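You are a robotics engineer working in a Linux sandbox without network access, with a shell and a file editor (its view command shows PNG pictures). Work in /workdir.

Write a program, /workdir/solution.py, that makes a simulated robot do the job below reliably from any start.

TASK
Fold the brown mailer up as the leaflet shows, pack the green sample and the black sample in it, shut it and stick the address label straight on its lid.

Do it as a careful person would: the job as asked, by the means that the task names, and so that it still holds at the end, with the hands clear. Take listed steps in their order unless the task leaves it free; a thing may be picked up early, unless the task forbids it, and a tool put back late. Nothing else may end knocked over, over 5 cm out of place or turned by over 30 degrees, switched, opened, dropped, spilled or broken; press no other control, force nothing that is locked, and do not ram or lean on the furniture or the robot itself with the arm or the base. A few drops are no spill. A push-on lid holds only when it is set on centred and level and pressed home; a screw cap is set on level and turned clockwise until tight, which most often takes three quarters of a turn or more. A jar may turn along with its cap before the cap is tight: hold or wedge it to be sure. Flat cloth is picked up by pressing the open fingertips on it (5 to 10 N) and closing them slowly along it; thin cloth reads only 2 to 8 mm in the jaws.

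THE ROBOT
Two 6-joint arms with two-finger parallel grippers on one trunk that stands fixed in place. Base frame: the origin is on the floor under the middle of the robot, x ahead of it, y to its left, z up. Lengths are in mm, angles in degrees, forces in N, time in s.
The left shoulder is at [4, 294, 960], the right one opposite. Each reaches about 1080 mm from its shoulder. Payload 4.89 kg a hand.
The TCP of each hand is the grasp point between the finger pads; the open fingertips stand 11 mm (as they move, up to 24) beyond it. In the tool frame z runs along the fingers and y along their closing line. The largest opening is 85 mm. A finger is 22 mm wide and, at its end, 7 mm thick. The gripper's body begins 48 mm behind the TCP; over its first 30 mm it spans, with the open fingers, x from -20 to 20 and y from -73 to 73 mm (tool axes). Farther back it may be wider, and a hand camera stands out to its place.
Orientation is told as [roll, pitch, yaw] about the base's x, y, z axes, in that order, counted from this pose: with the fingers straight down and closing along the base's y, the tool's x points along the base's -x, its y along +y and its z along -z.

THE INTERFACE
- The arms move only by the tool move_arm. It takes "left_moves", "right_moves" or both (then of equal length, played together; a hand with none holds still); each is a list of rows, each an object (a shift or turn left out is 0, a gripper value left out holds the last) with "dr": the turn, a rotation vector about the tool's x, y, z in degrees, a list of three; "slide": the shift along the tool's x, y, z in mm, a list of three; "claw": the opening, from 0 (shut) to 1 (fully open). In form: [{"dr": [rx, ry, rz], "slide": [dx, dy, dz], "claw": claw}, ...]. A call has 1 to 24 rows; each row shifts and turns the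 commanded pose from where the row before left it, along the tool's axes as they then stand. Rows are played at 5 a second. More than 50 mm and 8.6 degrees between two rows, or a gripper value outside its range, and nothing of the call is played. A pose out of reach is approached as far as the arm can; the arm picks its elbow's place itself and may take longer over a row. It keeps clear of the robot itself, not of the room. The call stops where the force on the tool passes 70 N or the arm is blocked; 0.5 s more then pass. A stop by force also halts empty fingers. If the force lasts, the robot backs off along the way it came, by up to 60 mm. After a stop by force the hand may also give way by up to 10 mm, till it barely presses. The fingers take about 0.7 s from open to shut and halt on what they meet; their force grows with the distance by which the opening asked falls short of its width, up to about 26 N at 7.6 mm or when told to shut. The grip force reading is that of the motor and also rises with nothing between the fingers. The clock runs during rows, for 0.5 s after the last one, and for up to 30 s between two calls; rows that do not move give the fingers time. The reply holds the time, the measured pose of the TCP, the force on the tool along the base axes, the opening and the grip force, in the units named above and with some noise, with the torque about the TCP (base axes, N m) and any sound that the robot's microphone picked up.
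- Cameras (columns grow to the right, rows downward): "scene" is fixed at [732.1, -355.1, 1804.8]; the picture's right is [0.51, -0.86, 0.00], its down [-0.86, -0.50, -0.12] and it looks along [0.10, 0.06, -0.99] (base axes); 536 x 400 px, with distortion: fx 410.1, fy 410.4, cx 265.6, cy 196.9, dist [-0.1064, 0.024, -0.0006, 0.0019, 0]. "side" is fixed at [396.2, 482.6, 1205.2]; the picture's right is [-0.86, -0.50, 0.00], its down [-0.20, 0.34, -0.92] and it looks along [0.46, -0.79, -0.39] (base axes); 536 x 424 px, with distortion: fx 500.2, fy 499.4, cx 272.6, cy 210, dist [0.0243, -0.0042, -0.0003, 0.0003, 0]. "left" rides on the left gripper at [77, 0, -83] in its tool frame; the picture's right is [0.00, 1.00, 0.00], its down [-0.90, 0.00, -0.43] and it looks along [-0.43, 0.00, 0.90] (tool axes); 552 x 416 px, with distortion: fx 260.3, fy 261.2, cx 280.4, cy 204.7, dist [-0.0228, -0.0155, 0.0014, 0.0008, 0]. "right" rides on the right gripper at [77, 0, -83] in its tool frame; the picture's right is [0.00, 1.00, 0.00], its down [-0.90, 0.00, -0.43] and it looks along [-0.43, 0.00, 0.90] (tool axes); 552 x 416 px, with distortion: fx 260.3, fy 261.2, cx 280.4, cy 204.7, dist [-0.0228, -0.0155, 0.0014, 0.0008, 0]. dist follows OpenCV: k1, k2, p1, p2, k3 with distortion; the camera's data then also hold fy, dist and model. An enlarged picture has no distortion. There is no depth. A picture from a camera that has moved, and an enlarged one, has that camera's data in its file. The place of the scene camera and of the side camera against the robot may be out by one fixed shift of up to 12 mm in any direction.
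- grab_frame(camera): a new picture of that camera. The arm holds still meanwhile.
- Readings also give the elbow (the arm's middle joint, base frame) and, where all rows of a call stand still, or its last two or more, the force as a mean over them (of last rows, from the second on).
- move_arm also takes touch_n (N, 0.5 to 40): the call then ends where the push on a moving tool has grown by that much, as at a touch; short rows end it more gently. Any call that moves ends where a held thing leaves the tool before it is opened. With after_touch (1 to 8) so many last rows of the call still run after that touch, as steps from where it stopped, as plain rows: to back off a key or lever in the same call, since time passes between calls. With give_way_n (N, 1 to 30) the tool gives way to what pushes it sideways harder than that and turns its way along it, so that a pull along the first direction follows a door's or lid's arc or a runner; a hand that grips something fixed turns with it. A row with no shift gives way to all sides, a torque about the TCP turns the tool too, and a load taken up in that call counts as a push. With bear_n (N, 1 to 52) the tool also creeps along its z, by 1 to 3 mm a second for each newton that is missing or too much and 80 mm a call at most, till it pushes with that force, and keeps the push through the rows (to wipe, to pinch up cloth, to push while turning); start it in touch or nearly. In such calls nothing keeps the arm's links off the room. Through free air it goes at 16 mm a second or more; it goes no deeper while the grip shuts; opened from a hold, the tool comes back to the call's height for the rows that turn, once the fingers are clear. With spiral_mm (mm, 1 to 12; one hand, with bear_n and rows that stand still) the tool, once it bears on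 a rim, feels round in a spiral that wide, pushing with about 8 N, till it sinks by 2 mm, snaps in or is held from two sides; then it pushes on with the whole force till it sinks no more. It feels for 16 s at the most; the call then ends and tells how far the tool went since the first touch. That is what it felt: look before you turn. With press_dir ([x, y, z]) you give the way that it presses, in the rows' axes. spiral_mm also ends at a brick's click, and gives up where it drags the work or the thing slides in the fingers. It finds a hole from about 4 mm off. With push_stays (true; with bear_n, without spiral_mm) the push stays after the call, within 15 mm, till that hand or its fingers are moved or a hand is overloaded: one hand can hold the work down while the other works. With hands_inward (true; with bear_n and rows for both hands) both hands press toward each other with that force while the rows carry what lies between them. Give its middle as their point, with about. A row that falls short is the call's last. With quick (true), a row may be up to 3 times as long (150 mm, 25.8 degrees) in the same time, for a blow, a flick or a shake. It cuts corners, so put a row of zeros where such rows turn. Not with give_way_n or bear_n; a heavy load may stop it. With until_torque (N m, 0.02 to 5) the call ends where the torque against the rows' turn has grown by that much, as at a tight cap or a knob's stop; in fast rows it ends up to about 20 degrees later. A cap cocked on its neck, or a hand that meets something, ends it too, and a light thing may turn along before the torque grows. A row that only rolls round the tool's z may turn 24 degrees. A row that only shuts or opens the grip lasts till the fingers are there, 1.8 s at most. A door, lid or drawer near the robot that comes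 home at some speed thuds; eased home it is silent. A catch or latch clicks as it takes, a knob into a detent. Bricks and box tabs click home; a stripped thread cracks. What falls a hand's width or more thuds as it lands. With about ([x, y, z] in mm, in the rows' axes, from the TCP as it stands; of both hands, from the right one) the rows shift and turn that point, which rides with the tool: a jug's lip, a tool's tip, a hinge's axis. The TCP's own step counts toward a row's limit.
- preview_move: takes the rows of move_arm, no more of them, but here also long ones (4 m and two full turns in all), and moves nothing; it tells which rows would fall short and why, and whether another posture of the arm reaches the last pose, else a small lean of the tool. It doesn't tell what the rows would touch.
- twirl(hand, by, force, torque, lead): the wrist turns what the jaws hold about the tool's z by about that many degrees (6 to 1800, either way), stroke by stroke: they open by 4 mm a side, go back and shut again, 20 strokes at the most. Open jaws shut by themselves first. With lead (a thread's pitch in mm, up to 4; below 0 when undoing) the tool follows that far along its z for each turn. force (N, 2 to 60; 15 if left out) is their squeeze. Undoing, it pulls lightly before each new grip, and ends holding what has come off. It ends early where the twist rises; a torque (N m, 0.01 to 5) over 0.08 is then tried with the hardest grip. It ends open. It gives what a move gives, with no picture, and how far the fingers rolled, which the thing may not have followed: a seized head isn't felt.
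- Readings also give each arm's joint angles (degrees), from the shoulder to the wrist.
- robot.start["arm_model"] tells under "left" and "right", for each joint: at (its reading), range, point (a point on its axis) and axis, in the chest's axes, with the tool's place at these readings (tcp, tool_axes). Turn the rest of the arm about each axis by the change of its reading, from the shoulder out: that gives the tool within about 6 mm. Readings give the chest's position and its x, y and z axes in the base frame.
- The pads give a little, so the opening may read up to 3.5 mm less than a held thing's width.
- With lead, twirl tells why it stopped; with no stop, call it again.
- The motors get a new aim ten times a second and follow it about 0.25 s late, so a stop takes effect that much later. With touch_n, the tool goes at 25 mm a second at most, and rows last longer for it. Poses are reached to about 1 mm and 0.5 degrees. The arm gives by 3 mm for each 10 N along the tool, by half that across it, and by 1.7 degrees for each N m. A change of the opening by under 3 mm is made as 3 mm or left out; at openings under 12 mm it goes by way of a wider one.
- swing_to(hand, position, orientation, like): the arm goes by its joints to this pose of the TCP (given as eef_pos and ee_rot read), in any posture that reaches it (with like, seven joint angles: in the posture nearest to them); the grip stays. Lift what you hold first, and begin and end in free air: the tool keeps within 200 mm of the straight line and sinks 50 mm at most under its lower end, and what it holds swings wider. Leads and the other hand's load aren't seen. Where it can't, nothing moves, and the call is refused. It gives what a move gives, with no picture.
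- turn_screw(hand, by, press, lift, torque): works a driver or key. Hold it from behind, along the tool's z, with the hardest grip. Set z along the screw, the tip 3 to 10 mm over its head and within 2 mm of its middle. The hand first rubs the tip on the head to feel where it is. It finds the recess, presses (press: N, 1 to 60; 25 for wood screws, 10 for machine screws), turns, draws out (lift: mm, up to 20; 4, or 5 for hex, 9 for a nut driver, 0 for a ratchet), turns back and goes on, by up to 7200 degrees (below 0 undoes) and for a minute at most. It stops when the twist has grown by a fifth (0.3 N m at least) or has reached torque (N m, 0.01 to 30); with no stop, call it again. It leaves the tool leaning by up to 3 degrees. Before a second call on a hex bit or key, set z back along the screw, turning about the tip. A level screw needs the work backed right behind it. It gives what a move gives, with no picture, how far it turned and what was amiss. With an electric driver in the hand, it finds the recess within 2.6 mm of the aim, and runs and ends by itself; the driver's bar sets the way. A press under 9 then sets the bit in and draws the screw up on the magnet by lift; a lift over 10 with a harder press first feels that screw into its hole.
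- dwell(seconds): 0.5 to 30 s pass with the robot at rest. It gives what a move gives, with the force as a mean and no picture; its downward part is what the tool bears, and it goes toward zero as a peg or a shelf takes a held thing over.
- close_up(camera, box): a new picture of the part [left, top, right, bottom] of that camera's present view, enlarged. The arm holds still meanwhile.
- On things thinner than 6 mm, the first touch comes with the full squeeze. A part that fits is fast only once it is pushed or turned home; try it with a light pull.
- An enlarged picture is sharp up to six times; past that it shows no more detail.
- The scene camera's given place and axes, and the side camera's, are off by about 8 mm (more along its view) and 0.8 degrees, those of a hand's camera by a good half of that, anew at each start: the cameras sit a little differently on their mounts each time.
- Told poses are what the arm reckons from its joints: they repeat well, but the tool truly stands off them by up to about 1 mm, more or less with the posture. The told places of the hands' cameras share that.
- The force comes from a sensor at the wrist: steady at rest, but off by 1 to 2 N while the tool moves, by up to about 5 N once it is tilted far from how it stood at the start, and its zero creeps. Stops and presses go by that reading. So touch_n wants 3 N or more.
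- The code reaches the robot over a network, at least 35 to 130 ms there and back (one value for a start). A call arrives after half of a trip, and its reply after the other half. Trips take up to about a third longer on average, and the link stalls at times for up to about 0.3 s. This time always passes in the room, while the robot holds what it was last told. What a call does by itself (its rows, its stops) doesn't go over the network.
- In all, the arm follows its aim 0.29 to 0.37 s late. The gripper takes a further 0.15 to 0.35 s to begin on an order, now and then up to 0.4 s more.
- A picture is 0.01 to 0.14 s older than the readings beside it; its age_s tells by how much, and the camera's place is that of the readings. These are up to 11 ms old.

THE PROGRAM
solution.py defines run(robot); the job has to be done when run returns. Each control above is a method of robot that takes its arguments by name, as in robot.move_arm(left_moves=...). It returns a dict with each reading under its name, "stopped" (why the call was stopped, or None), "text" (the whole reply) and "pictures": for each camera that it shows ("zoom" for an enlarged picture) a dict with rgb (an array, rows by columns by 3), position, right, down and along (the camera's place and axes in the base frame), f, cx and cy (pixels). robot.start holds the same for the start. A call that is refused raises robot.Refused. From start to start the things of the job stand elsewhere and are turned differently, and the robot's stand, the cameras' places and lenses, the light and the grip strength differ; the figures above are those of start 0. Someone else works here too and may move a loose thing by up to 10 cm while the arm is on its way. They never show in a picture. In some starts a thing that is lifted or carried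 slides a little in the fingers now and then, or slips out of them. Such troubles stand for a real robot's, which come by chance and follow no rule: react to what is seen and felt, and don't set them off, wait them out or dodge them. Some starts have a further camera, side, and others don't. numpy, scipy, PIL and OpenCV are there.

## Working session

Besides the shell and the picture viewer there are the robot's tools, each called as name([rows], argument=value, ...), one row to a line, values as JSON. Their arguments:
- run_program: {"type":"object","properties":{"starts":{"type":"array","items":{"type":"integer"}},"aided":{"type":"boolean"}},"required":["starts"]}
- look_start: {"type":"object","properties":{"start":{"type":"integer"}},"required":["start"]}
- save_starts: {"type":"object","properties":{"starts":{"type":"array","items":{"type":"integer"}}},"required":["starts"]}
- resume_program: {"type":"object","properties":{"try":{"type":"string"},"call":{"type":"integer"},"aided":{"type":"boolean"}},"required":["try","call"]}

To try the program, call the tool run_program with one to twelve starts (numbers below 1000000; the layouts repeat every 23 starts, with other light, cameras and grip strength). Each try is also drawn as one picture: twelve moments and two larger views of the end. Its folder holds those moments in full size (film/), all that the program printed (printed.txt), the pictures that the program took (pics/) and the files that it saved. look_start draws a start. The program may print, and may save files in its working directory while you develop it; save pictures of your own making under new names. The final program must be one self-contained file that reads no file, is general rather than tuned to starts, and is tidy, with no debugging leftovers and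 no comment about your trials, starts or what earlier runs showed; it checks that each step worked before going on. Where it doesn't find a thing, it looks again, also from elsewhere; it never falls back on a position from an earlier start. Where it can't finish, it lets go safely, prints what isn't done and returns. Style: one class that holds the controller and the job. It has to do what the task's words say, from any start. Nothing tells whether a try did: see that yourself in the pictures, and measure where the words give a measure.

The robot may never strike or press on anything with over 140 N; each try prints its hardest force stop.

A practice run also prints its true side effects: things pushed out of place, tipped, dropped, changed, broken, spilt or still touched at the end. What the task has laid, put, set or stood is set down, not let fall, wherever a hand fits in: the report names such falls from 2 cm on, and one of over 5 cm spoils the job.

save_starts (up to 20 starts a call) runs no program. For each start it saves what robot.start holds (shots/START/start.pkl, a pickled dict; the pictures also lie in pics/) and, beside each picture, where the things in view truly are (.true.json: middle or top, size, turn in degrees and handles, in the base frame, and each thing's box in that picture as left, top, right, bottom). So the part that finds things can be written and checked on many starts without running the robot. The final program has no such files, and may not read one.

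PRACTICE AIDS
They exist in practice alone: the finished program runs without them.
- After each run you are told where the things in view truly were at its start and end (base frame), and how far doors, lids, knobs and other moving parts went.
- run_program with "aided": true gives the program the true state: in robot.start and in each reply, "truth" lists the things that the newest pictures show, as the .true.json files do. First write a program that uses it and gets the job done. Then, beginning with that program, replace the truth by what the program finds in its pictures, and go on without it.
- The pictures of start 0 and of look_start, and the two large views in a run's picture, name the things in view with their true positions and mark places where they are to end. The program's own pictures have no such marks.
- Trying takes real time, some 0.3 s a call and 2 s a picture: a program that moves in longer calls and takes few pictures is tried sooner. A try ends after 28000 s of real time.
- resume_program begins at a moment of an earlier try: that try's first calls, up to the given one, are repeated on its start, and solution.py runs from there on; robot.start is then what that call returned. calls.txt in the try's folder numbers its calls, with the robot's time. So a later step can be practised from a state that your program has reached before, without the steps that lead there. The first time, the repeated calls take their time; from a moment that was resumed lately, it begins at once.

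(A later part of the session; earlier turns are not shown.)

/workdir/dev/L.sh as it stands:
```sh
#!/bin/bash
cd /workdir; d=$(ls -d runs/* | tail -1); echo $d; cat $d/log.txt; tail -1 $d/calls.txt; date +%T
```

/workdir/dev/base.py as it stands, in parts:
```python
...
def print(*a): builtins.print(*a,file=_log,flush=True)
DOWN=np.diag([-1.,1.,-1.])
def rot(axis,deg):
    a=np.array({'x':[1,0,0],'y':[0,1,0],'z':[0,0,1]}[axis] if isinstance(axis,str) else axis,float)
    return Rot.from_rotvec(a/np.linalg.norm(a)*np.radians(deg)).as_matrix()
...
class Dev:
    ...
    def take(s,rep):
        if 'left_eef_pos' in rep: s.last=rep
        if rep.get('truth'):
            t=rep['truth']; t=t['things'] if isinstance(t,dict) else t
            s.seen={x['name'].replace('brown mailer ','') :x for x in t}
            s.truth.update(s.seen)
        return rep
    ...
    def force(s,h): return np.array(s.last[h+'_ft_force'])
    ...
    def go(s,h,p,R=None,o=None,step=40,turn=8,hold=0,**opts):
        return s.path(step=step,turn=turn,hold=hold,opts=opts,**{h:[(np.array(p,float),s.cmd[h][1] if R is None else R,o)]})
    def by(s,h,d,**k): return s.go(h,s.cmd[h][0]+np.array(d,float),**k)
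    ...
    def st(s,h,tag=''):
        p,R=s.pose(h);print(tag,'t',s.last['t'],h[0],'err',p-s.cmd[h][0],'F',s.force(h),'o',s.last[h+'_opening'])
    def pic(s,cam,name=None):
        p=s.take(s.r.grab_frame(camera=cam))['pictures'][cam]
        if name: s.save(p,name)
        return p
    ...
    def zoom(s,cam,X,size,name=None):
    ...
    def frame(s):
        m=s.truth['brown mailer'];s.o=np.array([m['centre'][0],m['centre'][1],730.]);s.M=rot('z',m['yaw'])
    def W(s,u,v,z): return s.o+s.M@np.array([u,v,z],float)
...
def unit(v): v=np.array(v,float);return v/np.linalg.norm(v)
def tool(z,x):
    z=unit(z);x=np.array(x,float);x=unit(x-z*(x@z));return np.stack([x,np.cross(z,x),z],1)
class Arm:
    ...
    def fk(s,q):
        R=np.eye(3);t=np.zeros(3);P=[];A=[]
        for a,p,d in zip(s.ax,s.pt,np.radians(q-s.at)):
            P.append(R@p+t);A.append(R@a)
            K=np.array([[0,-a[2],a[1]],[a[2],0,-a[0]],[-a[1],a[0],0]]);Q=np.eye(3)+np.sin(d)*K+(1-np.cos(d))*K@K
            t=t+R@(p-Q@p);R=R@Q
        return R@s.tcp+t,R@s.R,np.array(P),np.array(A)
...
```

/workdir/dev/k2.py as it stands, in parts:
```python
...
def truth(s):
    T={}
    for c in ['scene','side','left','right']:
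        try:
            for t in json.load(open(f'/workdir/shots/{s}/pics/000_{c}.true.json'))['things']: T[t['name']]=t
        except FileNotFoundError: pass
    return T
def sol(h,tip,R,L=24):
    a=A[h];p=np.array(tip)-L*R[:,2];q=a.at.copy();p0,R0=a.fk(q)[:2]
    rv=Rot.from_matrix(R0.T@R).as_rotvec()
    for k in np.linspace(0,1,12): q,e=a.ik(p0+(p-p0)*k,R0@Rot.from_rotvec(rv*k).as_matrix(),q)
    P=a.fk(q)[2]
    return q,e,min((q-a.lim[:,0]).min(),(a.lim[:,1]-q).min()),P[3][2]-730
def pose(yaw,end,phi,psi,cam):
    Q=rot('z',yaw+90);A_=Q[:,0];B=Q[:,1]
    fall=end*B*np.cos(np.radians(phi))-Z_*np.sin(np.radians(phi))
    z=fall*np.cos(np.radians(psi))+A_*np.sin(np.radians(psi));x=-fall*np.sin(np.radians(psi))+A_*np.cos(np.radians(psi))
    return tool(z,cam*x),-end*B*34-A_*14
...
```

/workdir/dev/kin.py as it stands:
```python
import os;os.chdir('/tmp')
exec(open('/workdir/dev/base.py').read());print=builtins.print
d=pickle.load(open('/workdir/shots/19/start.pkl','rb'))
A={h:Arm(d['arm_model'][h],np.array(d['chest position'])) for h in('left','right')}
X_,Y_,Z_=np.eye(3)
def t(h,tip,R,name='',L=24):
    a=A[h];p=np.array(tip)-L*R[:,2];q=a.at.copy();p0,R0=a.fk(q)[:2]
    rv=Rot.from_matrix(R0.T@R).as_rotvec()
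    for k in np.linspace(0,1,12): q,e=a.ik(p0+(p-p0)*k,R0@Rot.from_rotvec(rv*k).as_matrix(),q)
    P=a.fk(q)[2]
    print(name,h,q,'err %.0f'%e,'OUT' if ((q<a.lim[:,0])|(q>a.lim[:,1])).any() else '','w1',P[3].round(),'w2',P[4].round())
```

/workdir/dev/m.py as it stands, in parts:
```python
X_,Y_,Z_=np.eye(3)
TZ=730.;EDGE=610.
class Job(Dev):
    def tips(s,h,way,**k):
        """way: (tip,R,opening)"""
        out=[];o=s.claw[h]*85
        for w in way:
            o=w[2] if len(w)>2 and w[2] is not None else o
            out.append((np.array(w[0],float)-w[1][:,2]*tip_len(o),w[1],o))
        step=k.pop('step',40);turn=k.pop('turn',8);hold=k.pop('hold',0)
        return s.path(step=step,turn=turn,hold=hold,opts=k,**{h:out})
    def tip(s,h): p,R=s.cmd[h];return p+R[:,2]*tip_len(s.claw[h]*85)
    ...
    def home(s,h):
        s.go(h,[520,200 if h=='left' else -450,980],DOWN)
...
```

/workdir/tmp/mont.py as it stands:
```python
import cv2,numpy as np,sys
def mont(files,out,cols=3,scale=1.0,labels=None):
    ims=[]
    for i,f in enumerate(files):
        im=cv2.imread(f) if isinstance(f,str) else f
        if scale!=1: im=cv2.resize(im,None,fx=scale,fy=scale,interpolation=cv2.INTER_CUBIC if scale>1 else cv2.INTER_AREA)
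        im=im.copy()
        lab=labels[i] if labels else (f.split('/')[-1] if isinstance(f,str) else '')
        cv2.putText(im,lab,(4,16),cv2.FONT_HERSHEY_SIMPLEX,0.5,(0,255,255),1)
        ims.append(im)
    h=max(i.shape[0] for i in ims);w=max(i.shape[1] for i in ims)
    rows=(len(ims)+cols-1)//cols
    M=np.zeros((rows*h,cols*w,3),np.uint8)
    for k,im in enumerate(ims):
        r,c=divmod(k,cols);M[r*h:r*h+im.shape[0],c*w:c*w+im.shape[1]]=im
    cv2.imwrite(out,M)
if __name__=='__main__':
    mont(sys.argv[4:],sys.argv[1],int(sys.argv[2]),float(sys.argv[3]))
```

View /workdir/tmp/a.png

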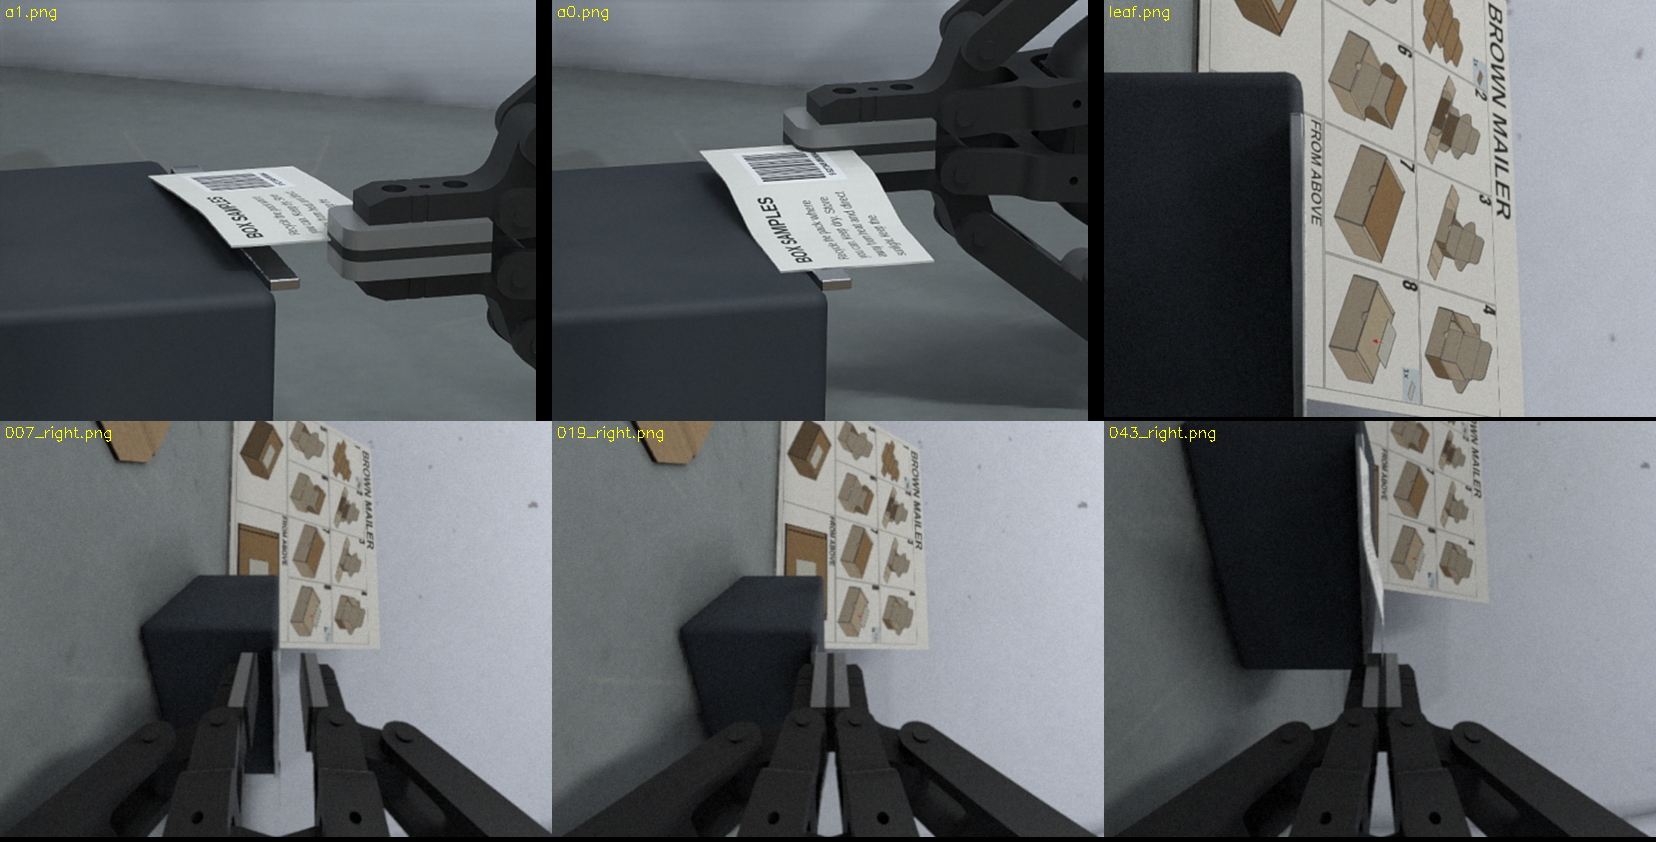

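View /workdir/runs/035_start19/film.png

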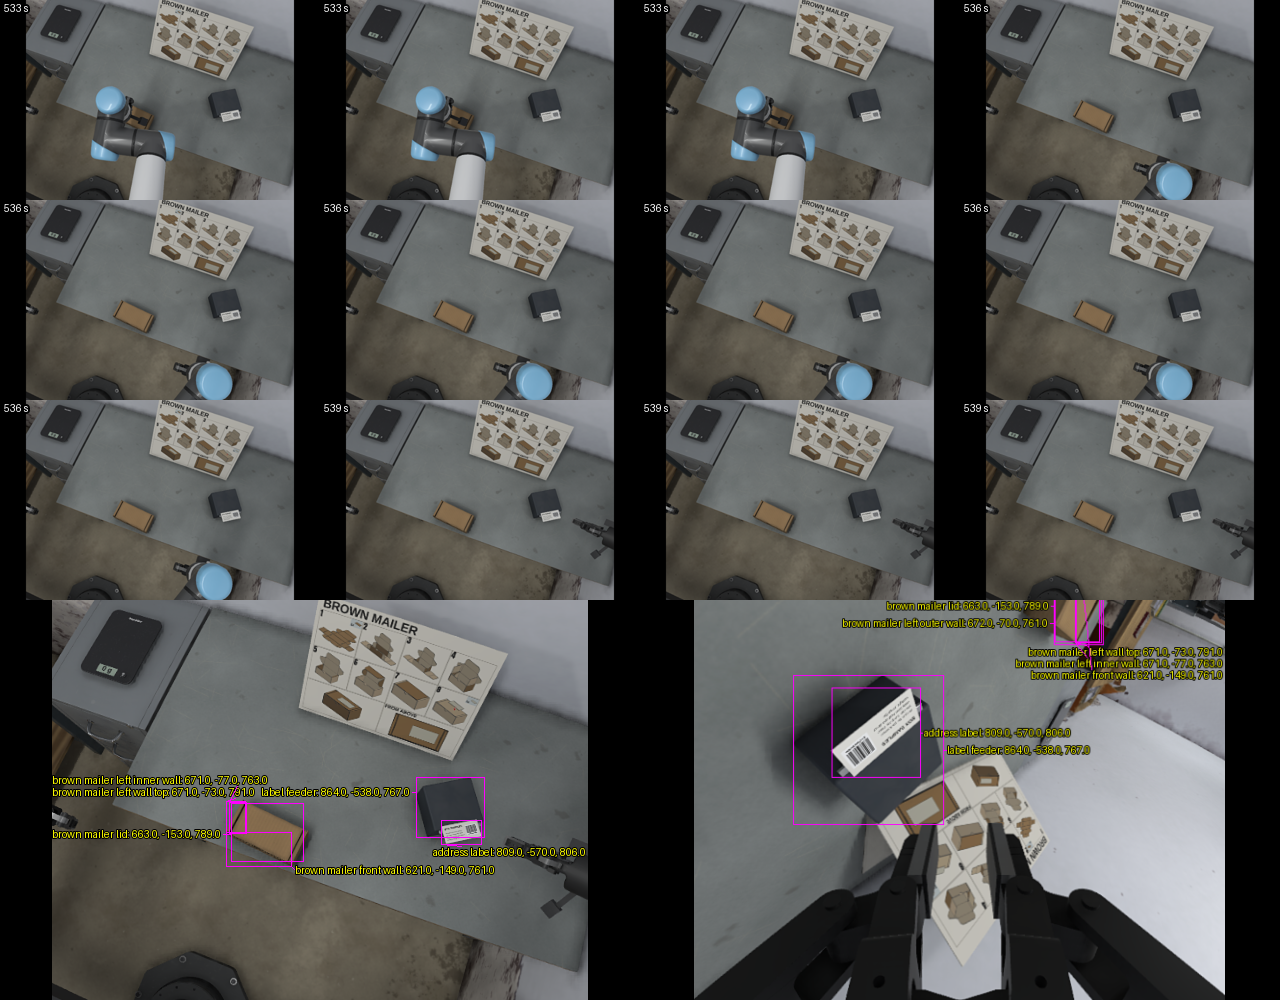

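```bash
cd /workdir && cat > dev/k3.py <<'E'
__name__='x'
exec(open('/workdir/dev/k2.py').read())
def links(h,tip,R):
    q,e,m,z=sol(h,tip,R);return A[h].fk(q)[2],q,e,m
l=truth(19)['address label'];R,d=pose(l['yaw'],1,38,42,-1)
G=np.array(l['centre'])+d
P,q,e,m=links('right',G-R[:,2]*60+Z_*100,R);print(P.round())
for end,phi,psi,cam in((-1,35,0,-1),(-1,40,20,-1),(-1,40,30,-1),(-1,30,30,-1),(-1,40,45,-1)):
    print('end',end,'phi',phi,'psi',psi,'cam',cam)
    out=[]
    for s in list(range(23))+['box','box2']:
        l=truth(s)['address label'] if s not in('box','box2') else dict(centre=[680 if s=='box' else 760,-170,805],yaw=-90)
        R,d=pose(l['yaw'],end,phi,psi,cam);P,q,e,m=links('right',np.array(l['centre'])+d,R)
        out.append('%s:e%.0f m%.0f el=%.0f w1(%d,%d,%d) w2(%d,%d,%d)'%(s,e,m,q[2],*(P[3]-[0,0,730]),*(P[4]-[0,0,730])))
    print(' | '.join(out[i] for i in (1,2,3,6,12,15,21,22,23,24)))
E
python3 dev/k3.py
```

```text
[[  60. -420.  960.]
 [ 157. -321.  960.]
 [ 310. -654. 1212.]
 [ 583. -920. 1121.]
 [ 671. -829. 1121.]
 [ 753. -798. 1009.]]
end -1 phi 35 psi 0 cam -1
1:e0 m44 el=92 w1(610,-533,157) w2(637,-409,158) | 2:e0 m44 el=118 w1(448,-562,158) w2(494,-444,158) | 3:e0 m31 el=45 w1(804,-544,275) w2(826,-419,275) | 6:e0 m40 el=91 w1(609,-565,162) w2(643,-443,162) | 12:e25 m-7 el=-5 w1(869,-505,285) w2(884,-379,285) | 15:e0 m40 el=98 w1(556,-611,161) w2(603,-493,161) | 21:e0 m5 el=7 w1(874,-434,273) w2(877,-307,273) | 22:e0 m26 el=92 w1(613,-545,244) w2(643,-422,244) | box:e0 m35 el=63 w1(658,-68,285) w2(595,41,285) | box2:e0 m33 el=44 w1(729,-69,282) w2(671,43,282)
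end -1 phi 40 psi 20 cam -1
1:e0 m62 el=102 w1(541,-592,157) w2(585,-473,157) | 2:e0 m37 el=127 w1(368,-604,157) w2(435,-497,157) | 3:e0 m27 el=74 w1(703,-518,230) w2(723,-392,230) | 6:e0 m62 el=101 w1(534,-615,158) w2(584,-498,158) | 12:e0 m28 el=51 w1(796,-476,251) w2(807,-350,251) | 15:e0 m56 el=108 w1(476,-651,158) w2(539,-541,158) | 21:e0 m27 el=59 w1(771,-425,226) w2(773,-298,226) | 22:e0 m32 el=108 w1(523,-538,194) w2(556,-415,194) | box:e0 m28 el=88 w1(557,-104,250) w2(490,3,250) | box2:e0 m27 el=75 w1(627,-103,242) w2(567,7,242)
end -1 phi 40 psi 30 cam -1
1:e0 m60 el=104 w1(511,-622,141) w2(565,-506,141) | 2:e0 m35 el=129 w1(331,-624,141) w2(410,-525,141) | 3:e0 m26 el=83 w1(665,-509,189) w2(686,-384,189) | 6:e0 m60 el=104 w1(501,-640,141) w2(559,-528,141) | 12:e0 m24 el=63 w1(754,-464,213) w2(764,-338,213) | 15:e0 m53 el=111 w1(439,-672,141) w2(511,-568,141) | 21:e0 m27 el=69 w1(733,-424,186) w2(735,-297,186) | 22:e0 m36 el=113 w1(489,-538,160) w2(525,-417,160) | box:e0 m24 el=96 w1(517,-119,211) w2(449,-12,211) | box2:e0 m25 el=84 w1(588,-118,202) w2(527,-7,202)
end -1 phi 30 psi 30 cam -1
1:e0 m49 el=103 w1(513,-609,101) w2(563,-493,101) | 2:e0 m29 el=128 w1(334,-614,101) w2(410,-512,101) | 3:e0 m17 el=79 w1(680,-493,160) w2(696,-367,160) | 6:e0 m50 el=103 w1(505,-627,101) w2(561,-513,101) | 12:e0 m16 el=59 w1(770,-448,192) w2(777,-321,192) | 15:e0 m45 el=110 w1(445,-660,101) w2(514,-554,101) | 21:e0 m18 el=65 w1(745,-405,154) w2(744,-278,154) | 22:e0 m27 el=110 w1(507,-523,121) w2(537,-399,121) | box:e0 m16 el=93 w1(521,-97,192) w2(450,7,192) | box2:e0 m16 el=80 w1(592,-96,179) w2(527,12,179)
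end -1 phi 40 psi 45 cam -1
1:e0 m53 el=105 w1(477,-669,110) w2(544,-561,110) | 2:e0 m35 el=129 w1(287,-658,111) w2(381,-572,111) | 3:e0 m30 el=90 w1(623,-510,126) w2(644,-385,126) | 6:e0 m51 el=106 w1(460,-683,109) w2(531,-578,109) | 12:e0 m23 el=74 w1(707,-458,142) w2(716,-332,142) | 15:e0 m47 el=112 w1(394,-709,109) w2(478,-614,109) | 21:e0 m31 el=77 w1(692,-432,124) w2(696,-305,124) | 22:e0 m46 el=118 w1(442,-551,112) w2(486,-432,112) | box:e0 m23 el=103 w1(476,-143,140) w2(407,-36,140) | box2:e0 m25 el=91 w1(550,-141,134) w2(488,-29,134)
```

```bash
cd /workdir && cat > dev/r.py <<'E'
def lpose(Q,phi,psi):
    A=Q[:,0];B=-Q[:,1]
    fall=B*np.cos(np.radians(phi))-Z_*np.sin(np.radians(phi))
    z=fall*np.cos(np.radians(psi))+A*np.sin(np.radians(psi));x=-fall*np.sin(np.radians(psi))+A*np.cos(np.radians(psi))
    return tool(z,-x)
def run(robot):
    s=Job(robot);s.pic('scene');s.frame()
    h='right';l=s.truth['address label'];c=np.array(l['centre'],float);c[2]=805.8;Q=rot('z',l['yaw']+90);A=Q[:,0];B=Q[:,1]
    R=lpose(Q,36,20)
    def show(t,z=True):
        s.pic(h);l=s.seen.get('address label')
        if z and l: s.zoom('side',l['centre'],170,t)
        print(t,'F',s.force(h),'o',s.last[h+'_opening'],'tip',s.tip(h),[(s.seen[k]['centre'],s.seen[k]['yaw'],s.seen[k]['tilt'],s.seen[k]['foot_top_z']) for k in('address label','label feeder') if k in s.seen])
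    G=c-A*13+B*34
    s.go('left',[450,350,1000],DOWN)
    s.tips(h,[(G-R[:,2]*60+Z_*100,R,24),(G-A*30+B*15,R,24)]);s.tips(h,[(G,R)],step=10,hold=2);show('a_open')
    s.tips(h,[(G,R,10),(G,R,0)],hold=6);show('b_shut')
    s.tips(h,[(G+Z_*10,R)],step=2,hold=2);show('c_10')
    s.tips(h,[(G+Z_*35-B*8,R)],step=3,hold=2);show('d_35')
    s.tips(h,[(G+Z_*90-B*15,R)],step=5,hold=2);show('e_90')
    Q=s.M@rot('z',90);R=lpose(Q,36,20);G=s.W(-14,-13,61)
    s.tips(h,[(G+Z_*110,R)],step=20,hold=4);show('f_over')
E
cat dev/base.py dev/m.py dev/r.py > solution.py
```

```text
(no output)
```

resume_program(try="runs/027_start19", call=266, aided=true)

```text
start 19: the program ran to its end; ended at 562 s after 23 calls; force stops 0; side effects: ml label is still touched; picture: runs/036_start19/film.png
truly, at the start (base frame, mm): brown mailer middle [732.0, -298.0, 731.0], turned 67.0 degrees; green sample middle [799.0, 75.0, 738.0], turned 1.0 degrees; brown mailer inside top [729.0, -297.0, 733.0], turned 67.0 degrees; black sample middle [932.0, 37.0, 738.0], turned 160.0 degrees; address label middle [809.0, -570.0, 806.0], turned -59.0 degrees; brown mailer left lid wing middle [567.0, -329.0, 731.0], turned to 0.0 degrees (shut 90.0, open 0.0); brown mailer left back ear middle [630.0, -361.0, 731.0], turned to 0.0 degrees (shut 90.0, open 0.0); brown mailer left inner wall middle [662.0, -462.0, 731.0], turned to -0.0 degrees (shut 90.0, open 0.0); brown mailer tuck flap middle [543.0, -217.0, 731.0], turned to -0.0 degrees (shut 90.0, open 0.0); brown mailer left wall top middle [675.0, -432.0, 731.0], turned to -0.0 degrees (shut 90.0, open 0.0); brown mailer lid middle [603.0, -243.0, 731.0], turned to -0.0 degrees (shut 90.0, open 0.0); brown mailer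 left outer wall middle [688.0, -402.0, 731.0], turned to -0.0 degrees (shut 90.0, open 0.0); brown mailer back wall middle [667.0, -270.0, 731.0], turned to -0.0 degrees (shut 90.0, open 0.0); brown mailer left front ear middle [757.0, -415.0, 731.0], turned to -0.0 degrees (shut 90.0, open 0.0); brown mailer right lid wing middle [641.0, -158.0, 731.0], turned to 0.0 degrees (shut 90.0, open 0.0); brown mailer right back ear middle [707.0, -181.0, 731.0], turned to 0.0 degrees (shut 90.0, open 0.0)
truly, at the end (base frame, mm): brown mailer middle [663.0, -153.0, 731.0], turned -96.0 degrees; address label middle [662.0, -167.0, 877.0], turned -95.0 degrees; brown mailer lid middle [663.0, -153.0, 789.0], turned to 91.5 degrees (shut 90.0, open 0.0); brown mailer left wall top middle [671.0, -73.0, 791.0], turned to 82.1 degrees (shut 90.0, open 0.0); brown mailer left lid wing middle [673.0, -83.0, 768.0], turned to 94.8 degrees (shut 90.0, open 0.0); brown mailer tuck flap middle [624.0, -149.0, 761.0], turned to 88.1 degrees (shut 90.0, open 0.0); brown mailer front wall middle [621.0, -149.0, 761.0], turned to 89.2 degrees (shut 90.0, open 0.0); brown mailer left inner wall middle [671.0, -77.0, 763.0], turned to 97.1 degrees (shut 90.0, open 0.0); brown mailer left front ear middle [647.0, -71.0, 759.0], turned to 89.3 degrees (shut 90.0, open 0.0); brown mailer left outer wall middle [672.0, -70.0, 761.0], turned to 89.6 degrees (shut 90.0, open 0.0); brown mailer right wall top middle [655.0, -233.0, 791.0], turned to 84.8 degrees (shut 90.0, open 0.0); brown mailer back wall middle [704.0, -157.0, 761.0], turned to 91.2 degrees (shut 90.0, open 0.0); brown mailer right lid wing middle [658.0, -224.0, 768.0], turned to 93.2 degrees (shut 90.0, open 0.0); brown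 mailer right inner wall middle [655.0, -229.0, 762.0], turned to 94.5 degrees (shut 90.0, open 0.0); brown mailer right front ear middle [631.0, -230.0, 759.0], turned to 89.3 degrees (shut 90.0, open 0.0); brown mailer right outer wall middle [655.0, -236.0, 761.0], turned to 89.5 degrees (shut 90.0, open 0.0)
truly, parts that move: brown mailer left lid wing turns from 90 (shut) to 0 (open) degrees: 0 at the start, 0 to 94.8 on the way, 94.8 at the end; brown mailer left back ear turns from 90 (shut) to 0 (open) degrees: 0 at the start, 0 to 0 on the way, 0 at the end; brown mailer left inner wall turns from 90 (shut) to 0 (open) degrees: -0 at the start, -0 to 97.1 on the way, 97.1 at the end; brown mailer tuck flap turns from 90 (shut) to 0 (open) degrees: -0 at the start, -0 to 88.1 on the way, 88.1 at the end; brown mailer left wall top turns from 90 (shut) to 0 (open) degrees: -0 at the start, -0 to 82.1 on the way, 82.1 at the end; brown mailer lid turns from 90 (shut) to 0 (open) degrees: -0 at the start, -0 to 91.5 on the way, 91.5 at the end; brown mailer left outer wall turns from 90 (shut) to 0 (open) degrees: -0 at the start, -0 to 89.6 on the way, 89.6 at the end; brown mailer back wall turns from 90 (shut) to 0 (open) degrees: -0 at the start, -0 to 91.2 on the way, 91.2 at the end
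```

```bash
cd /workdir && dev/L.sh; d=$(ls -d runs/* | tail -1); python3 tmp/mont.py tmp/a.png 4 0.8 $d/[a-g]_*.png $(ls $d/pics/*right.png | tail -2)
```

```text
runs/036_start19
a_open F [-0.3 -1.5  1.9] o 24.4 tip [ 780.3 -547.6  805.8] [([809.0, -570.0, 806.0], -59.0, 0, [805.0, 806.0]), ([864.0, -538.0, 767.0], -59.0, 0, [730.0, 805.0])]
b_shut F [-2.1 -0.7 10.9] o 3.2 tip [ 780.3 -547.6  805.8] [([810.0, -571.0, 809.0], -59.0, 0, [805.0, 813.0]), ([864.0, -538.0, 767.0], -59.0, 0, [730.0, 805.0])]
c_10 F [-0.1 -2.3  5.1] o 0.9 tip [ 780.3 -547.6  815.8] [([807.0, -567.0, 821.0], -60.0, 34, [805.0, 837.0]), ([864.0, -538.0, 767.0], -59.0, 0, [730.0, 805.0])]
d_35 F [-0.4 -1.3  2.4] o 0.3 tip [ 784.5 -554.4  840.8] [([812.0, -575.0, 825.0], -59.0, 27, [805.0, 845.0]), ([864.0, -538.0, 767.0], -59.0, 0, [730.0, 805.0])]
e_90 F [-0.1 -1.5  2.2] o 0.3 tip [ 788.1 -560.4  895.8] [([813.0, -576.0, 873.0], -59.0, 41, [845.0, 900.0]), ([864.0, -538.0, 767.0], -59.0, 0, [730.0, 805.0])]
f_over F [-1.4 -2.1  1.2] o 0.3 tip [ 651.5 -137.7  901. ] [([662.0, -166.0, 877.0], -95.0, 42, [849.0, 904.0])]
289 562.2 s close_up
19:12:35
```

View /workdir/tmp/a.png

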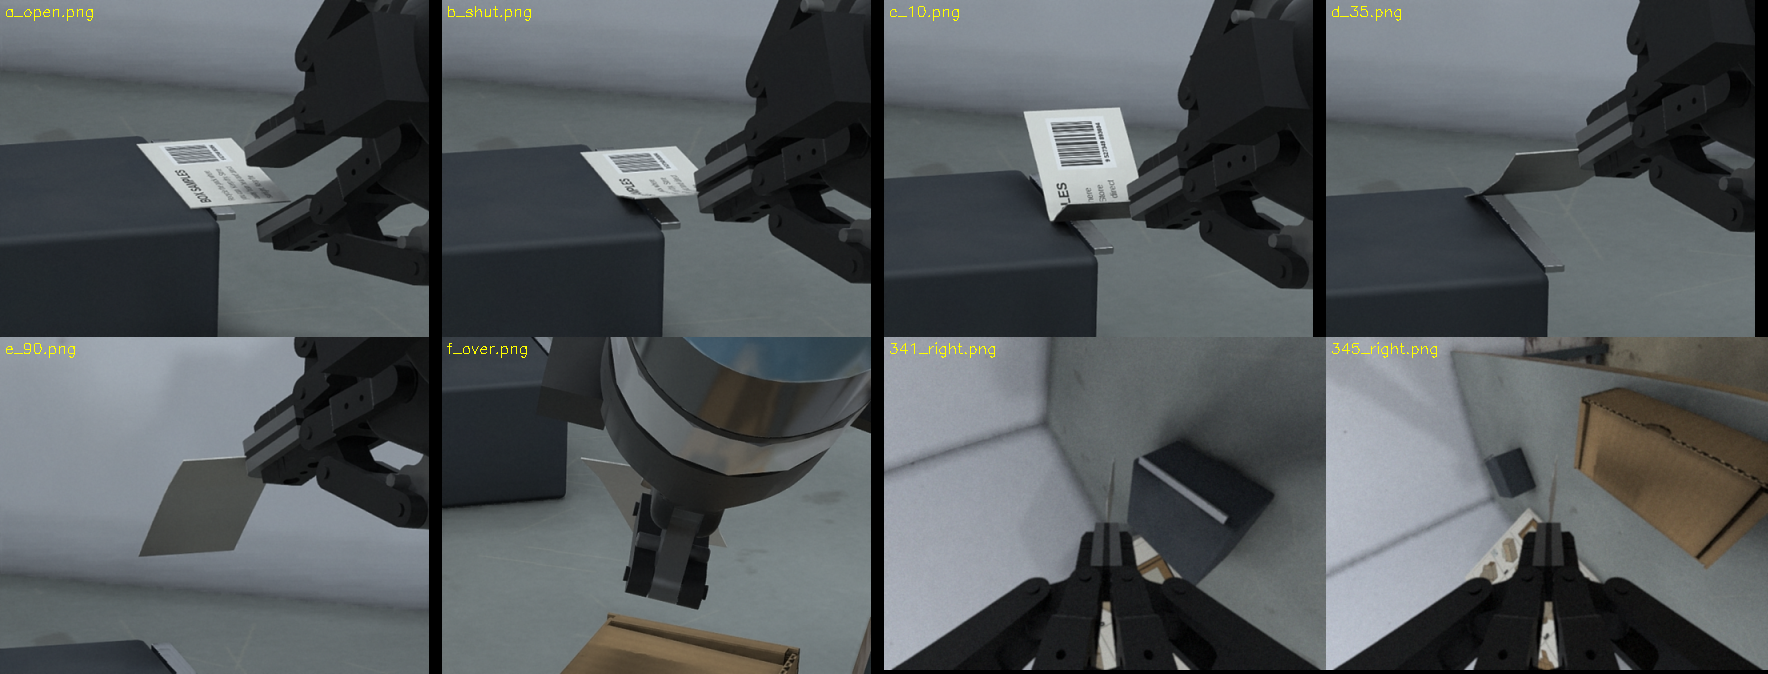

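```bash
cd /workdir && cat > dev/r.py <<'E'
def lpose(Q,phi,psi):
    A=Q[:,0];B=-Q[:,1]
    fall=B*np.cos(np.radians(phi))-Z_*np.sin(np.radians(phi))
    z=fall*np.cos(np.radians(psi))+A*np.sin(np.radians(psi));x=-fall*np.sin(np.radians(psi))+A*np.cos(np.radians(psi))
    return tool(z,-x)
def run(robot):
    s=Job(robot);s.pic('scene');s.frame()
    h='right';l=s.truth['address label'];c=np.array(l['centre'],float);c[2]=805.8;Q=rot('z',l['yaw']+90);A=Q[:,0];B=Q[:,1]
    R=lpose(Q,33,18)
    def show(t,cam='side'):
        s.pic(h);l=s.truth.get('address label')
        if cam=='side': s.zoom('side',l['centre'],170,t)
        else: s.zoom(cam,s.W(20,0,70),200,t)
        print(t,'F',s.force(h),'o',s.last[h+'_opening'],'tip',s.M.T@(s.tip(h)-s.o),[(s.M.T@(s.seen[k]['centre']-s.o),s.seen[k]['yaw'],s.seen[k]['tilt'],s.seen[k]['foot_top_z']) for k in('address label','brown mailer') if k in s.seen],s.seen.get('lid',{}).get('now'))
    G=c-A*13+B*28+Z_*2
    s.go('left',[450,350,1000],DOWN)
    s.tips(h,[(G-R[:,2]*60+Z_*100,R,28),(G-A*30+B*15,R,28)]);s.tips(h,[(G,R)],step=10,hold=2);show('a_open')
    s.tips(h,[(G,R,12)],hold=3);show('a_12')
    s.tips(h,[(G,R,7)],hold=3);show('a_7')
    s.tips(h,[(G+Z_*3,R,3.5)],hold=3);show('a_3')
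    s.tips(h,[(G+Z_*6,R,0)],hold=4);show('b_shut')
    s.tips(h,[(G+Z_*35-B*8,R)],step=4,hold=2);show('d_35')
    s.tips(h,[(G+Z_*90-B*15,R)],step=10)
    Q=s.M@rot('z',90);R=lpose(Q,33,18)
    s.go('left',s.W(170,-230,190)*0+[430,150,1000],DOWN)
    s.go('left',[450,350,1000],DOWN)
    s.tips(h,[(s.W(6,-13,61+70),R)],step=20,hold=4);show('f_over','scene')
    for z in (44,38,28,18,10):
        s.tips(h,[(s.W(62.5-np.sqrt(70**2-z*z),-13,61+z),R)],step=3,hold=2);show('g_%d'%(50-z),'scene')
    s.tips(h,[(s.tip(h),R,12)],hold=4);show('h_open','scene')
    s.tips(h,[(s.tip(h)-R[:,2]*30,R)],step=4,hold=2);show('i_off','scene')
    s.by(h,[0,0,80]);s.home(h);show('j_end','scene');s.zoom('side',s.W(20,0,60),170,'k')
E
cat dev/base.py dev/m.py dev/r.py > solution.py
```

```text
(no output)
```

resume_program(try="runs/027_start19", call=266, aided=true)

```text
start 19: the program ran to its end; ended at 586 s after 56 calls; force stops 0; side effects: none; picture: runs/037_start19/film.png
truly, at the start (base frame, mm): brown mailer middle [732.0, -298.0, 731.0], turned 67.0 degrees; green sample middle [799.0, 75.0, 738.0], turned 1.0 degrees; brown mailer inside top [729.0, -297.0, 733.0], turned 67.0 degrees; black sample middle [932.0, 37.0, 738.0], turned 160.0 degrees; address label middle [809.0, -570.0, 806.0], turned -59.0 degrees; brown mailer left lid wing middle [567.0, -329.0, 731.0], turned to 0.0 degrees (shut 90.0, open 0.0); brown mailer left back ear middle [630.0, -361.0, 731.0], turned to 0.0 degrees (shut 90.0, open 0.0); brown mailer left inner wall middle [662.0, -462.0, 731.0], turned to -0.0 degrees (shut 90.0, open 0.0); brown mailer tuck flap middle [543.0, -217.0, 731.0], turned to -0.0 degrees (shut 90.0, open 0.0); brown mailer left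 wall top middle [675.0, -432.0, 731.0], turned to -0.0 degrees (shut 90.0, open 0.0); brown mailer lid middle [603.0, -243.0, 731.0], turned to -0.0 degrees (shut 90.0, open 0.0); brown mailer left outer wall middle [688.0, -402.0, 731.0], turned to -0.0 degrees (shut 90.0, open 0.0); brown mailer back wall middle [667.0, -270.0, 731.0], turned to -0.0 degrees (shut 90.0, open 0.0); brown mailer left front ear middle [757.0, -415.0, 731.0], turned to -0.0 degrees (shut 90.0, open 0.0); brown mailer right lid wing middle [641.0, -158.0, 731.0], turned to 0.0 degrees (shut 90.0, open 0.0); brown mailer right back ear middle [707.0, -181.0, 731.0], turned to 0.0 degrees (shut 90.0, open 0.0)
truly, at the end (base frame, mm): brown mailer inside top [657.0, -90.0, 733.0], turned -107.0 degrees; black sample middle [653.0, -87.0, 758.0], turned 74.0 degrees; address label middle [649.0, -111.0, 802.0], turned -106.0 degrees; brown mailer right wall top middle [630.0, -166.0, 791.0], turned to 84.8 degrees (shut 90.0, open 0.0); brown mailer right outer wall middle [629.0, -169.0, 761.0], turned to 89.5 degrees (shut 90.0, open 0.0); brown mailer right lid wing middle [631.0, -156.0, 780.0], turned to 93.1 degrees (shut 90.0, open 0.0); brown mailer right front ear middle [607.0, -159.0, 759.0], turned to 89.3 degrees (shut 90.0, open 0.0); brown mailer right inner wall middle [631.0, -162.0, 762.0], turned to 94.5 degrees (shut 90.0, open 0.0); label feeder middle [864.0, -538.0, 767.0], turned -59.0 degrees; brown mailer lid middle [655.0, -90.0, 800.0], turned to 75.5 degrees (shut 90.0, open 0.0); brown mailer tuck flap middle [617.0, -78.0, 784.0], turned to 101.3 degrees (shut 90.0, open 0.0); brown mailer front wall middle [613.0, -77.0, 761.0], turned to 89.3 degrees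 (shut 90.0, open 0.0); brown mailer back wall middle [693.0, -101.0, 761.0], turned to 90.7 degrees (shut 90.0, open 0.0)
truly, parts that move: brown mailer left lid wing turns from 90 (shut) to 0 (open) degrees: 0 at the start, 0 to 94.8 on the way, 94.6 at the end; brown mailer left back ear turns from 90 (shut) to 0 (open) degrees: 0 at the start, 0 to 0 on the way, 0 at the end; brown mailer left inner wall turns from 90 (shut) to 0 (open) degrees: -0 at the start, -0 to 97.1 on the way, 96.4 at the end; brown mailer tuck flap turns from 90 (shut) to 0 (open) degrees: -0 at the start, -0 to 101.3 on the way, 101.3 at the end; brown mailer left wall top turns from 90 (shut) to 0 (open) degrees: -0 at the start, -0 to 82.8 on the way, 82.8 at the end; brown mailer lid turns from 90 (shut) to 0 (open) degrees: -0 at the start, -0 to 91.5 on the way, 75.5 at the end; brown mailer left outer wall turns from 90 (shut) to 0 (open) degrees: -0 at the start, -0 to 89.6 on the way, 89.6 at the end; brown mailer back wall turns from 90 (shut) to 0 (open) degrees: -0 at the start, -0 to 91.2 on the way, 90.7 at the end
```

```bash
cd /workdir && dev/L.sh; d=$(ls -d runs/* | tail -1); python3 tmp/mont.py tmp/a.png 5 0.7 $d/[a-j]_*.png $d/k.png
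```

```text
runs/037_start19
a_open F [-0.4 -1.7  2.1] o 28.4 tip [384.9 161.6  77.8] [(array([399.5, 188.8,  76. ]), -59.0, 0, [805.0, 806.0])] 91.5
a_12 F [ 0.  -1.6  2. ] o 12.5 tip [384.9 161.6  77.8] [(array([399.5, 188.8,  77. ]), -59.0, 0, [805.0, 809.0])] 91.5
a_7 F [ 0.  -1.6  1.9] o 6.4 tip [384.9 161.6  77.8] [(array([400.3, 189.9,  79. ]), -59.0, 0, [805.0, 812.0])] 91.5
a_3 F [ 1.6 -4.3  8.2] o 0.9 tip [384.9 161.6  80.8] [(array([401.3, 190. ,  83. ]), -59.0, 0, [805.0, 820.0])] 91.5
b_shut F [-0.3 -1.7  3.4] o 0.3 tip [384.9 161.6  83.8] [(array([399.3, 189.8,  83. ]), -59.0, 13, [805.0, 821.0])] 91.5
d_35 F [-0.5 -1.7  1.8] o 0.3 tip [391.3 166.4 112.8] [(array([403.1, 192.2,  97. ]), -59.0, 32, [805.0, 850.0])] 91.5
f_over F [-1.5 -1.7  0.9] o 0.3 tip [  6. -13. 131.] [(array([ 30.1,   0.2, 110. ]), -96.0, 39, [814.0, 866.0]), (array([0., 0., 1.]), -96.0, 0, [730.0, 733.0])] 91.5
g_6 F [-1.7 -2.   0.8] o 0.3 tip [  8.1 -13.  105. ] [(array([32.1,  0.4, 86. ]), -96.0, 36, [791.0, 840.0]), (array([0., 0., 1.]), -96.0, 0, [730.0, 733.0])] 91.5
g_12 F [-1.7 -1.8  1.2] o 0.3 tip [  3.7 -13.   99. ] [(array([30.1,  0.2, 83. ]), -96.0, 30, [791.0, 834.0]), (array([0., 0., 1.]), -96.0, 0, [730.0, 733.0])] 91.4
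g_22 F [-1.3 -1.9  1.4] o 0.3 tip [ -1.7 -13.   89. ] [(array([27.1,  0.8, 78. ]), -96.0, 22, [791.0, 824.0]), (array([0., 0., 1.]), -96.0, 0, [730.0, 733.0])] 91.3
g_32 F [-1.8 -1.3  1.1] o 0.3 tip [ -5.1 -13.   79. ] [(array([24.2, -0.5, 73. ]), -96.0, 13, [791.0, 815.0]), (array([0., 0., 1.]), -96.0, 0, [730.0, 733.0])] 91.3
g_40 F [-0.5 -1.1  3.8] o 0.3 tip [ -6.8 -13.   71. ] [(array([22.1,  0.3, 69. ]), -96.0, 1, [791.0, 807.0]), (array([-1.1,  0.9,  1. ]), -96.0, 0, [730.0, 733.0])] 90.2
h_open F [ 0.  -1.6  3.7] o 11.6 tip [ -6.8 -13.   71. ] [(array([21.1,  0.2, 67. ]), -95.0, 3, [789.0, 806.0]), (array([-2.1,  0.8,  1. ]), -96.0, 0, [730.0, 733.0])] 91.5
i_off F [-1.5 -2.   0.6] o 11.9 tip [-30.7 -22.3  86.5] [(array([ -3.8, -11.5,  74. ]), -97.0, 26, [789.0, 819.0]), (array([-29.2,  -9.1,   1. ]), -99.0, 0, [730.0, 733.0])] 91.4
j_end F [ 0.8 -0.3  0. ] o 11.9 tip [ 310.3 -111.2  225.7] [(array([-40.3, -18.3,  72. ]), -106.0, 14, [797.0, 807.0]), (array([-62.6, -16.6,   1. ]), -107.0, 0, [730.0, 733.0])] 75.5
322 586.4 s close_up
19:15:29
```

View /workdir/tmp/a.png

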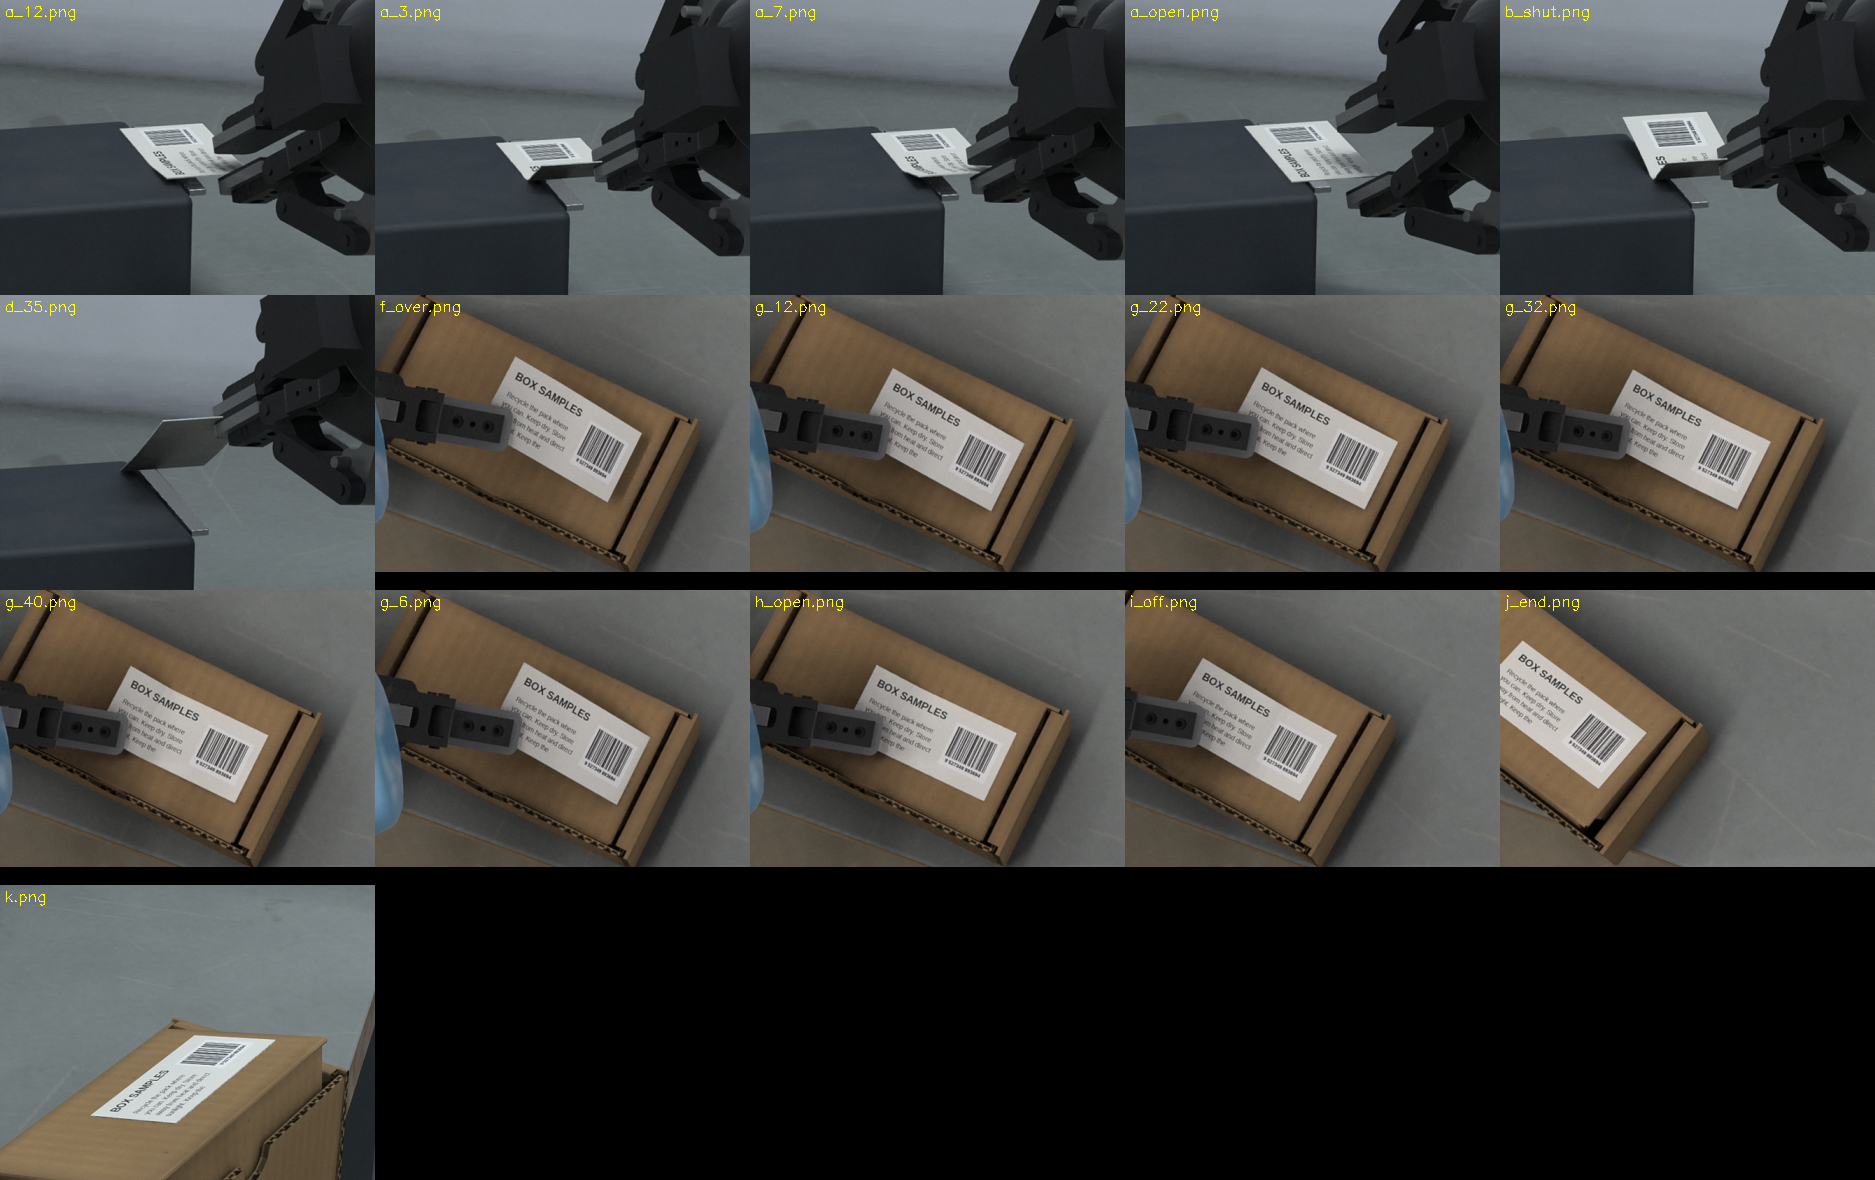

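```bash
cd /workdir && cat > dev/r.py <<'E'
def lpose(Q,phi,psi):
    A=Q[:,0];B=-Q[:,1]
    fall=B*np.cos(np.radians(phi))-Z_*np.sin(np.radians(phi))
    z=fall*np.cos(np.radians(psi))+A*np.sin(np.radians(psi));x=-fall*np.sin(np.radians(psi))+A*np.cos(np.radians(psi))
    return tool(z,-x)
def run(robot):
    s=Job(robot);s.pic('scene');s.frame()
    h='right';l=s.truth['address label'];c=np.array(l['centre'],float);c[2]=805.8;Q=rot('z',l['yaw']+90);A=Q[:,0];B=Q[:,1]
    R=lpose(Q,36,36)
    def show(t,cam='side'):
        s.pic(h);l=s.truth.get('address label')
        if cam=='side': s.zoom('side',l['centre'],170,t)
        elif cam: s.zoom(cam,s.W(20,0,70),200,t)
        print(t,'F',s.force(h),s.force('left'),'o',s.last[h+'_opening'],'tip',s.M.T@(s.tip(h)-s.o),[(s.M.T@(s.seen[k]['centre']-s.o),s.seen[k]['yaw'],s.seen[k]['tilt'],s.seen[k]['foot_top_z']) for k in('address label','brown mailer') if k in s.seen],s.seen.get('lid',{}).get('now'))
    G=c-A*10+B*29.5+Z_*2
    s.go('left',[480,250,1020],DOWN)
    s.tips(h,[(G-R[:,2]*60+Z_*100,R,28),(G-A*30+B*15,R,28)]);s.tips(h,[(G,R)],step=10,hold=2);show('a_open')
    s.tips(h,[(G,R,13)],hold=3);show('a_12')
    s.tips(h,[(G+Z_*7-B,R)],step=3,hold=1);show('a_7')
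    s.tips(h,[(G+Z_*8-B,R,0)],hold=5);show('b_shut')
    s.tips(h,[(G+Z_*35-B*8,R)],step=4,hold=2);show('d_35')
    s.tips(h,[(G+Z_*90-B*15,R)],step=10)
    Q=s.M@rot('z',90);R=lpose(Q,30,36);U,V=s.M[:,0],s.M[:,1]
    s.tips(h,[(s.W(2,-10,61+70),R)],step=20,hold=4);show('f_over','scene')
    for z in (42,30,16):
        s.tips(h,[(s.W(62.5-np.sqrt(71.5**2-z*z),-10,61+z),R)],step=3,hold=2);show('g_%d'%(50-z),'scene' if z<20 else None)
    RL=tool(U*.15-V*.12-Z_,V)
    s.tips('left',[(s.W(20,20,200),RL,0),(s.W(42,0,72),RL)]);s.st('left','over')
    s.tips('left',[(s.W(42,0,53),RL)],step=4,hold=2);show('h_a','scene')
    s.tips(h,[(s.tip(h),R,10)],hold=4);show('h_open','scene')
    t0=s.tip(h)
    for d in (2,4,7,12,30):
        s.tips(h,[(t0-unit(R[:,2]*[1,1,0])*d,R)],step=2,hold=2);show('i_%02d'%d,'scene' if d in(4,12) else None)
    s.by(h,[-40,0,60]);s.home(h);show('j_end','scene')
    for u in (55,25,5,-12):
        s.tips('left',[(s.tip('left')*[1,1,0]+Z_*(TZ+68),RL),(s.W(u,0,68),RL)],step=10);s.tips('left',[(s.W(u,0,53),RL)],step=4,hold=3);show(u,None)
    s.by('left',[0,0,100]);s.home('left');s.take(s.r.dwell(seconds=5));show('j_fin','scene');s.zoom('side',s.W(20,0,60),170,'k')
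E
cat dev/base.py dev/m.py dev/r.py > solution.py
```

```text
(no output)
```

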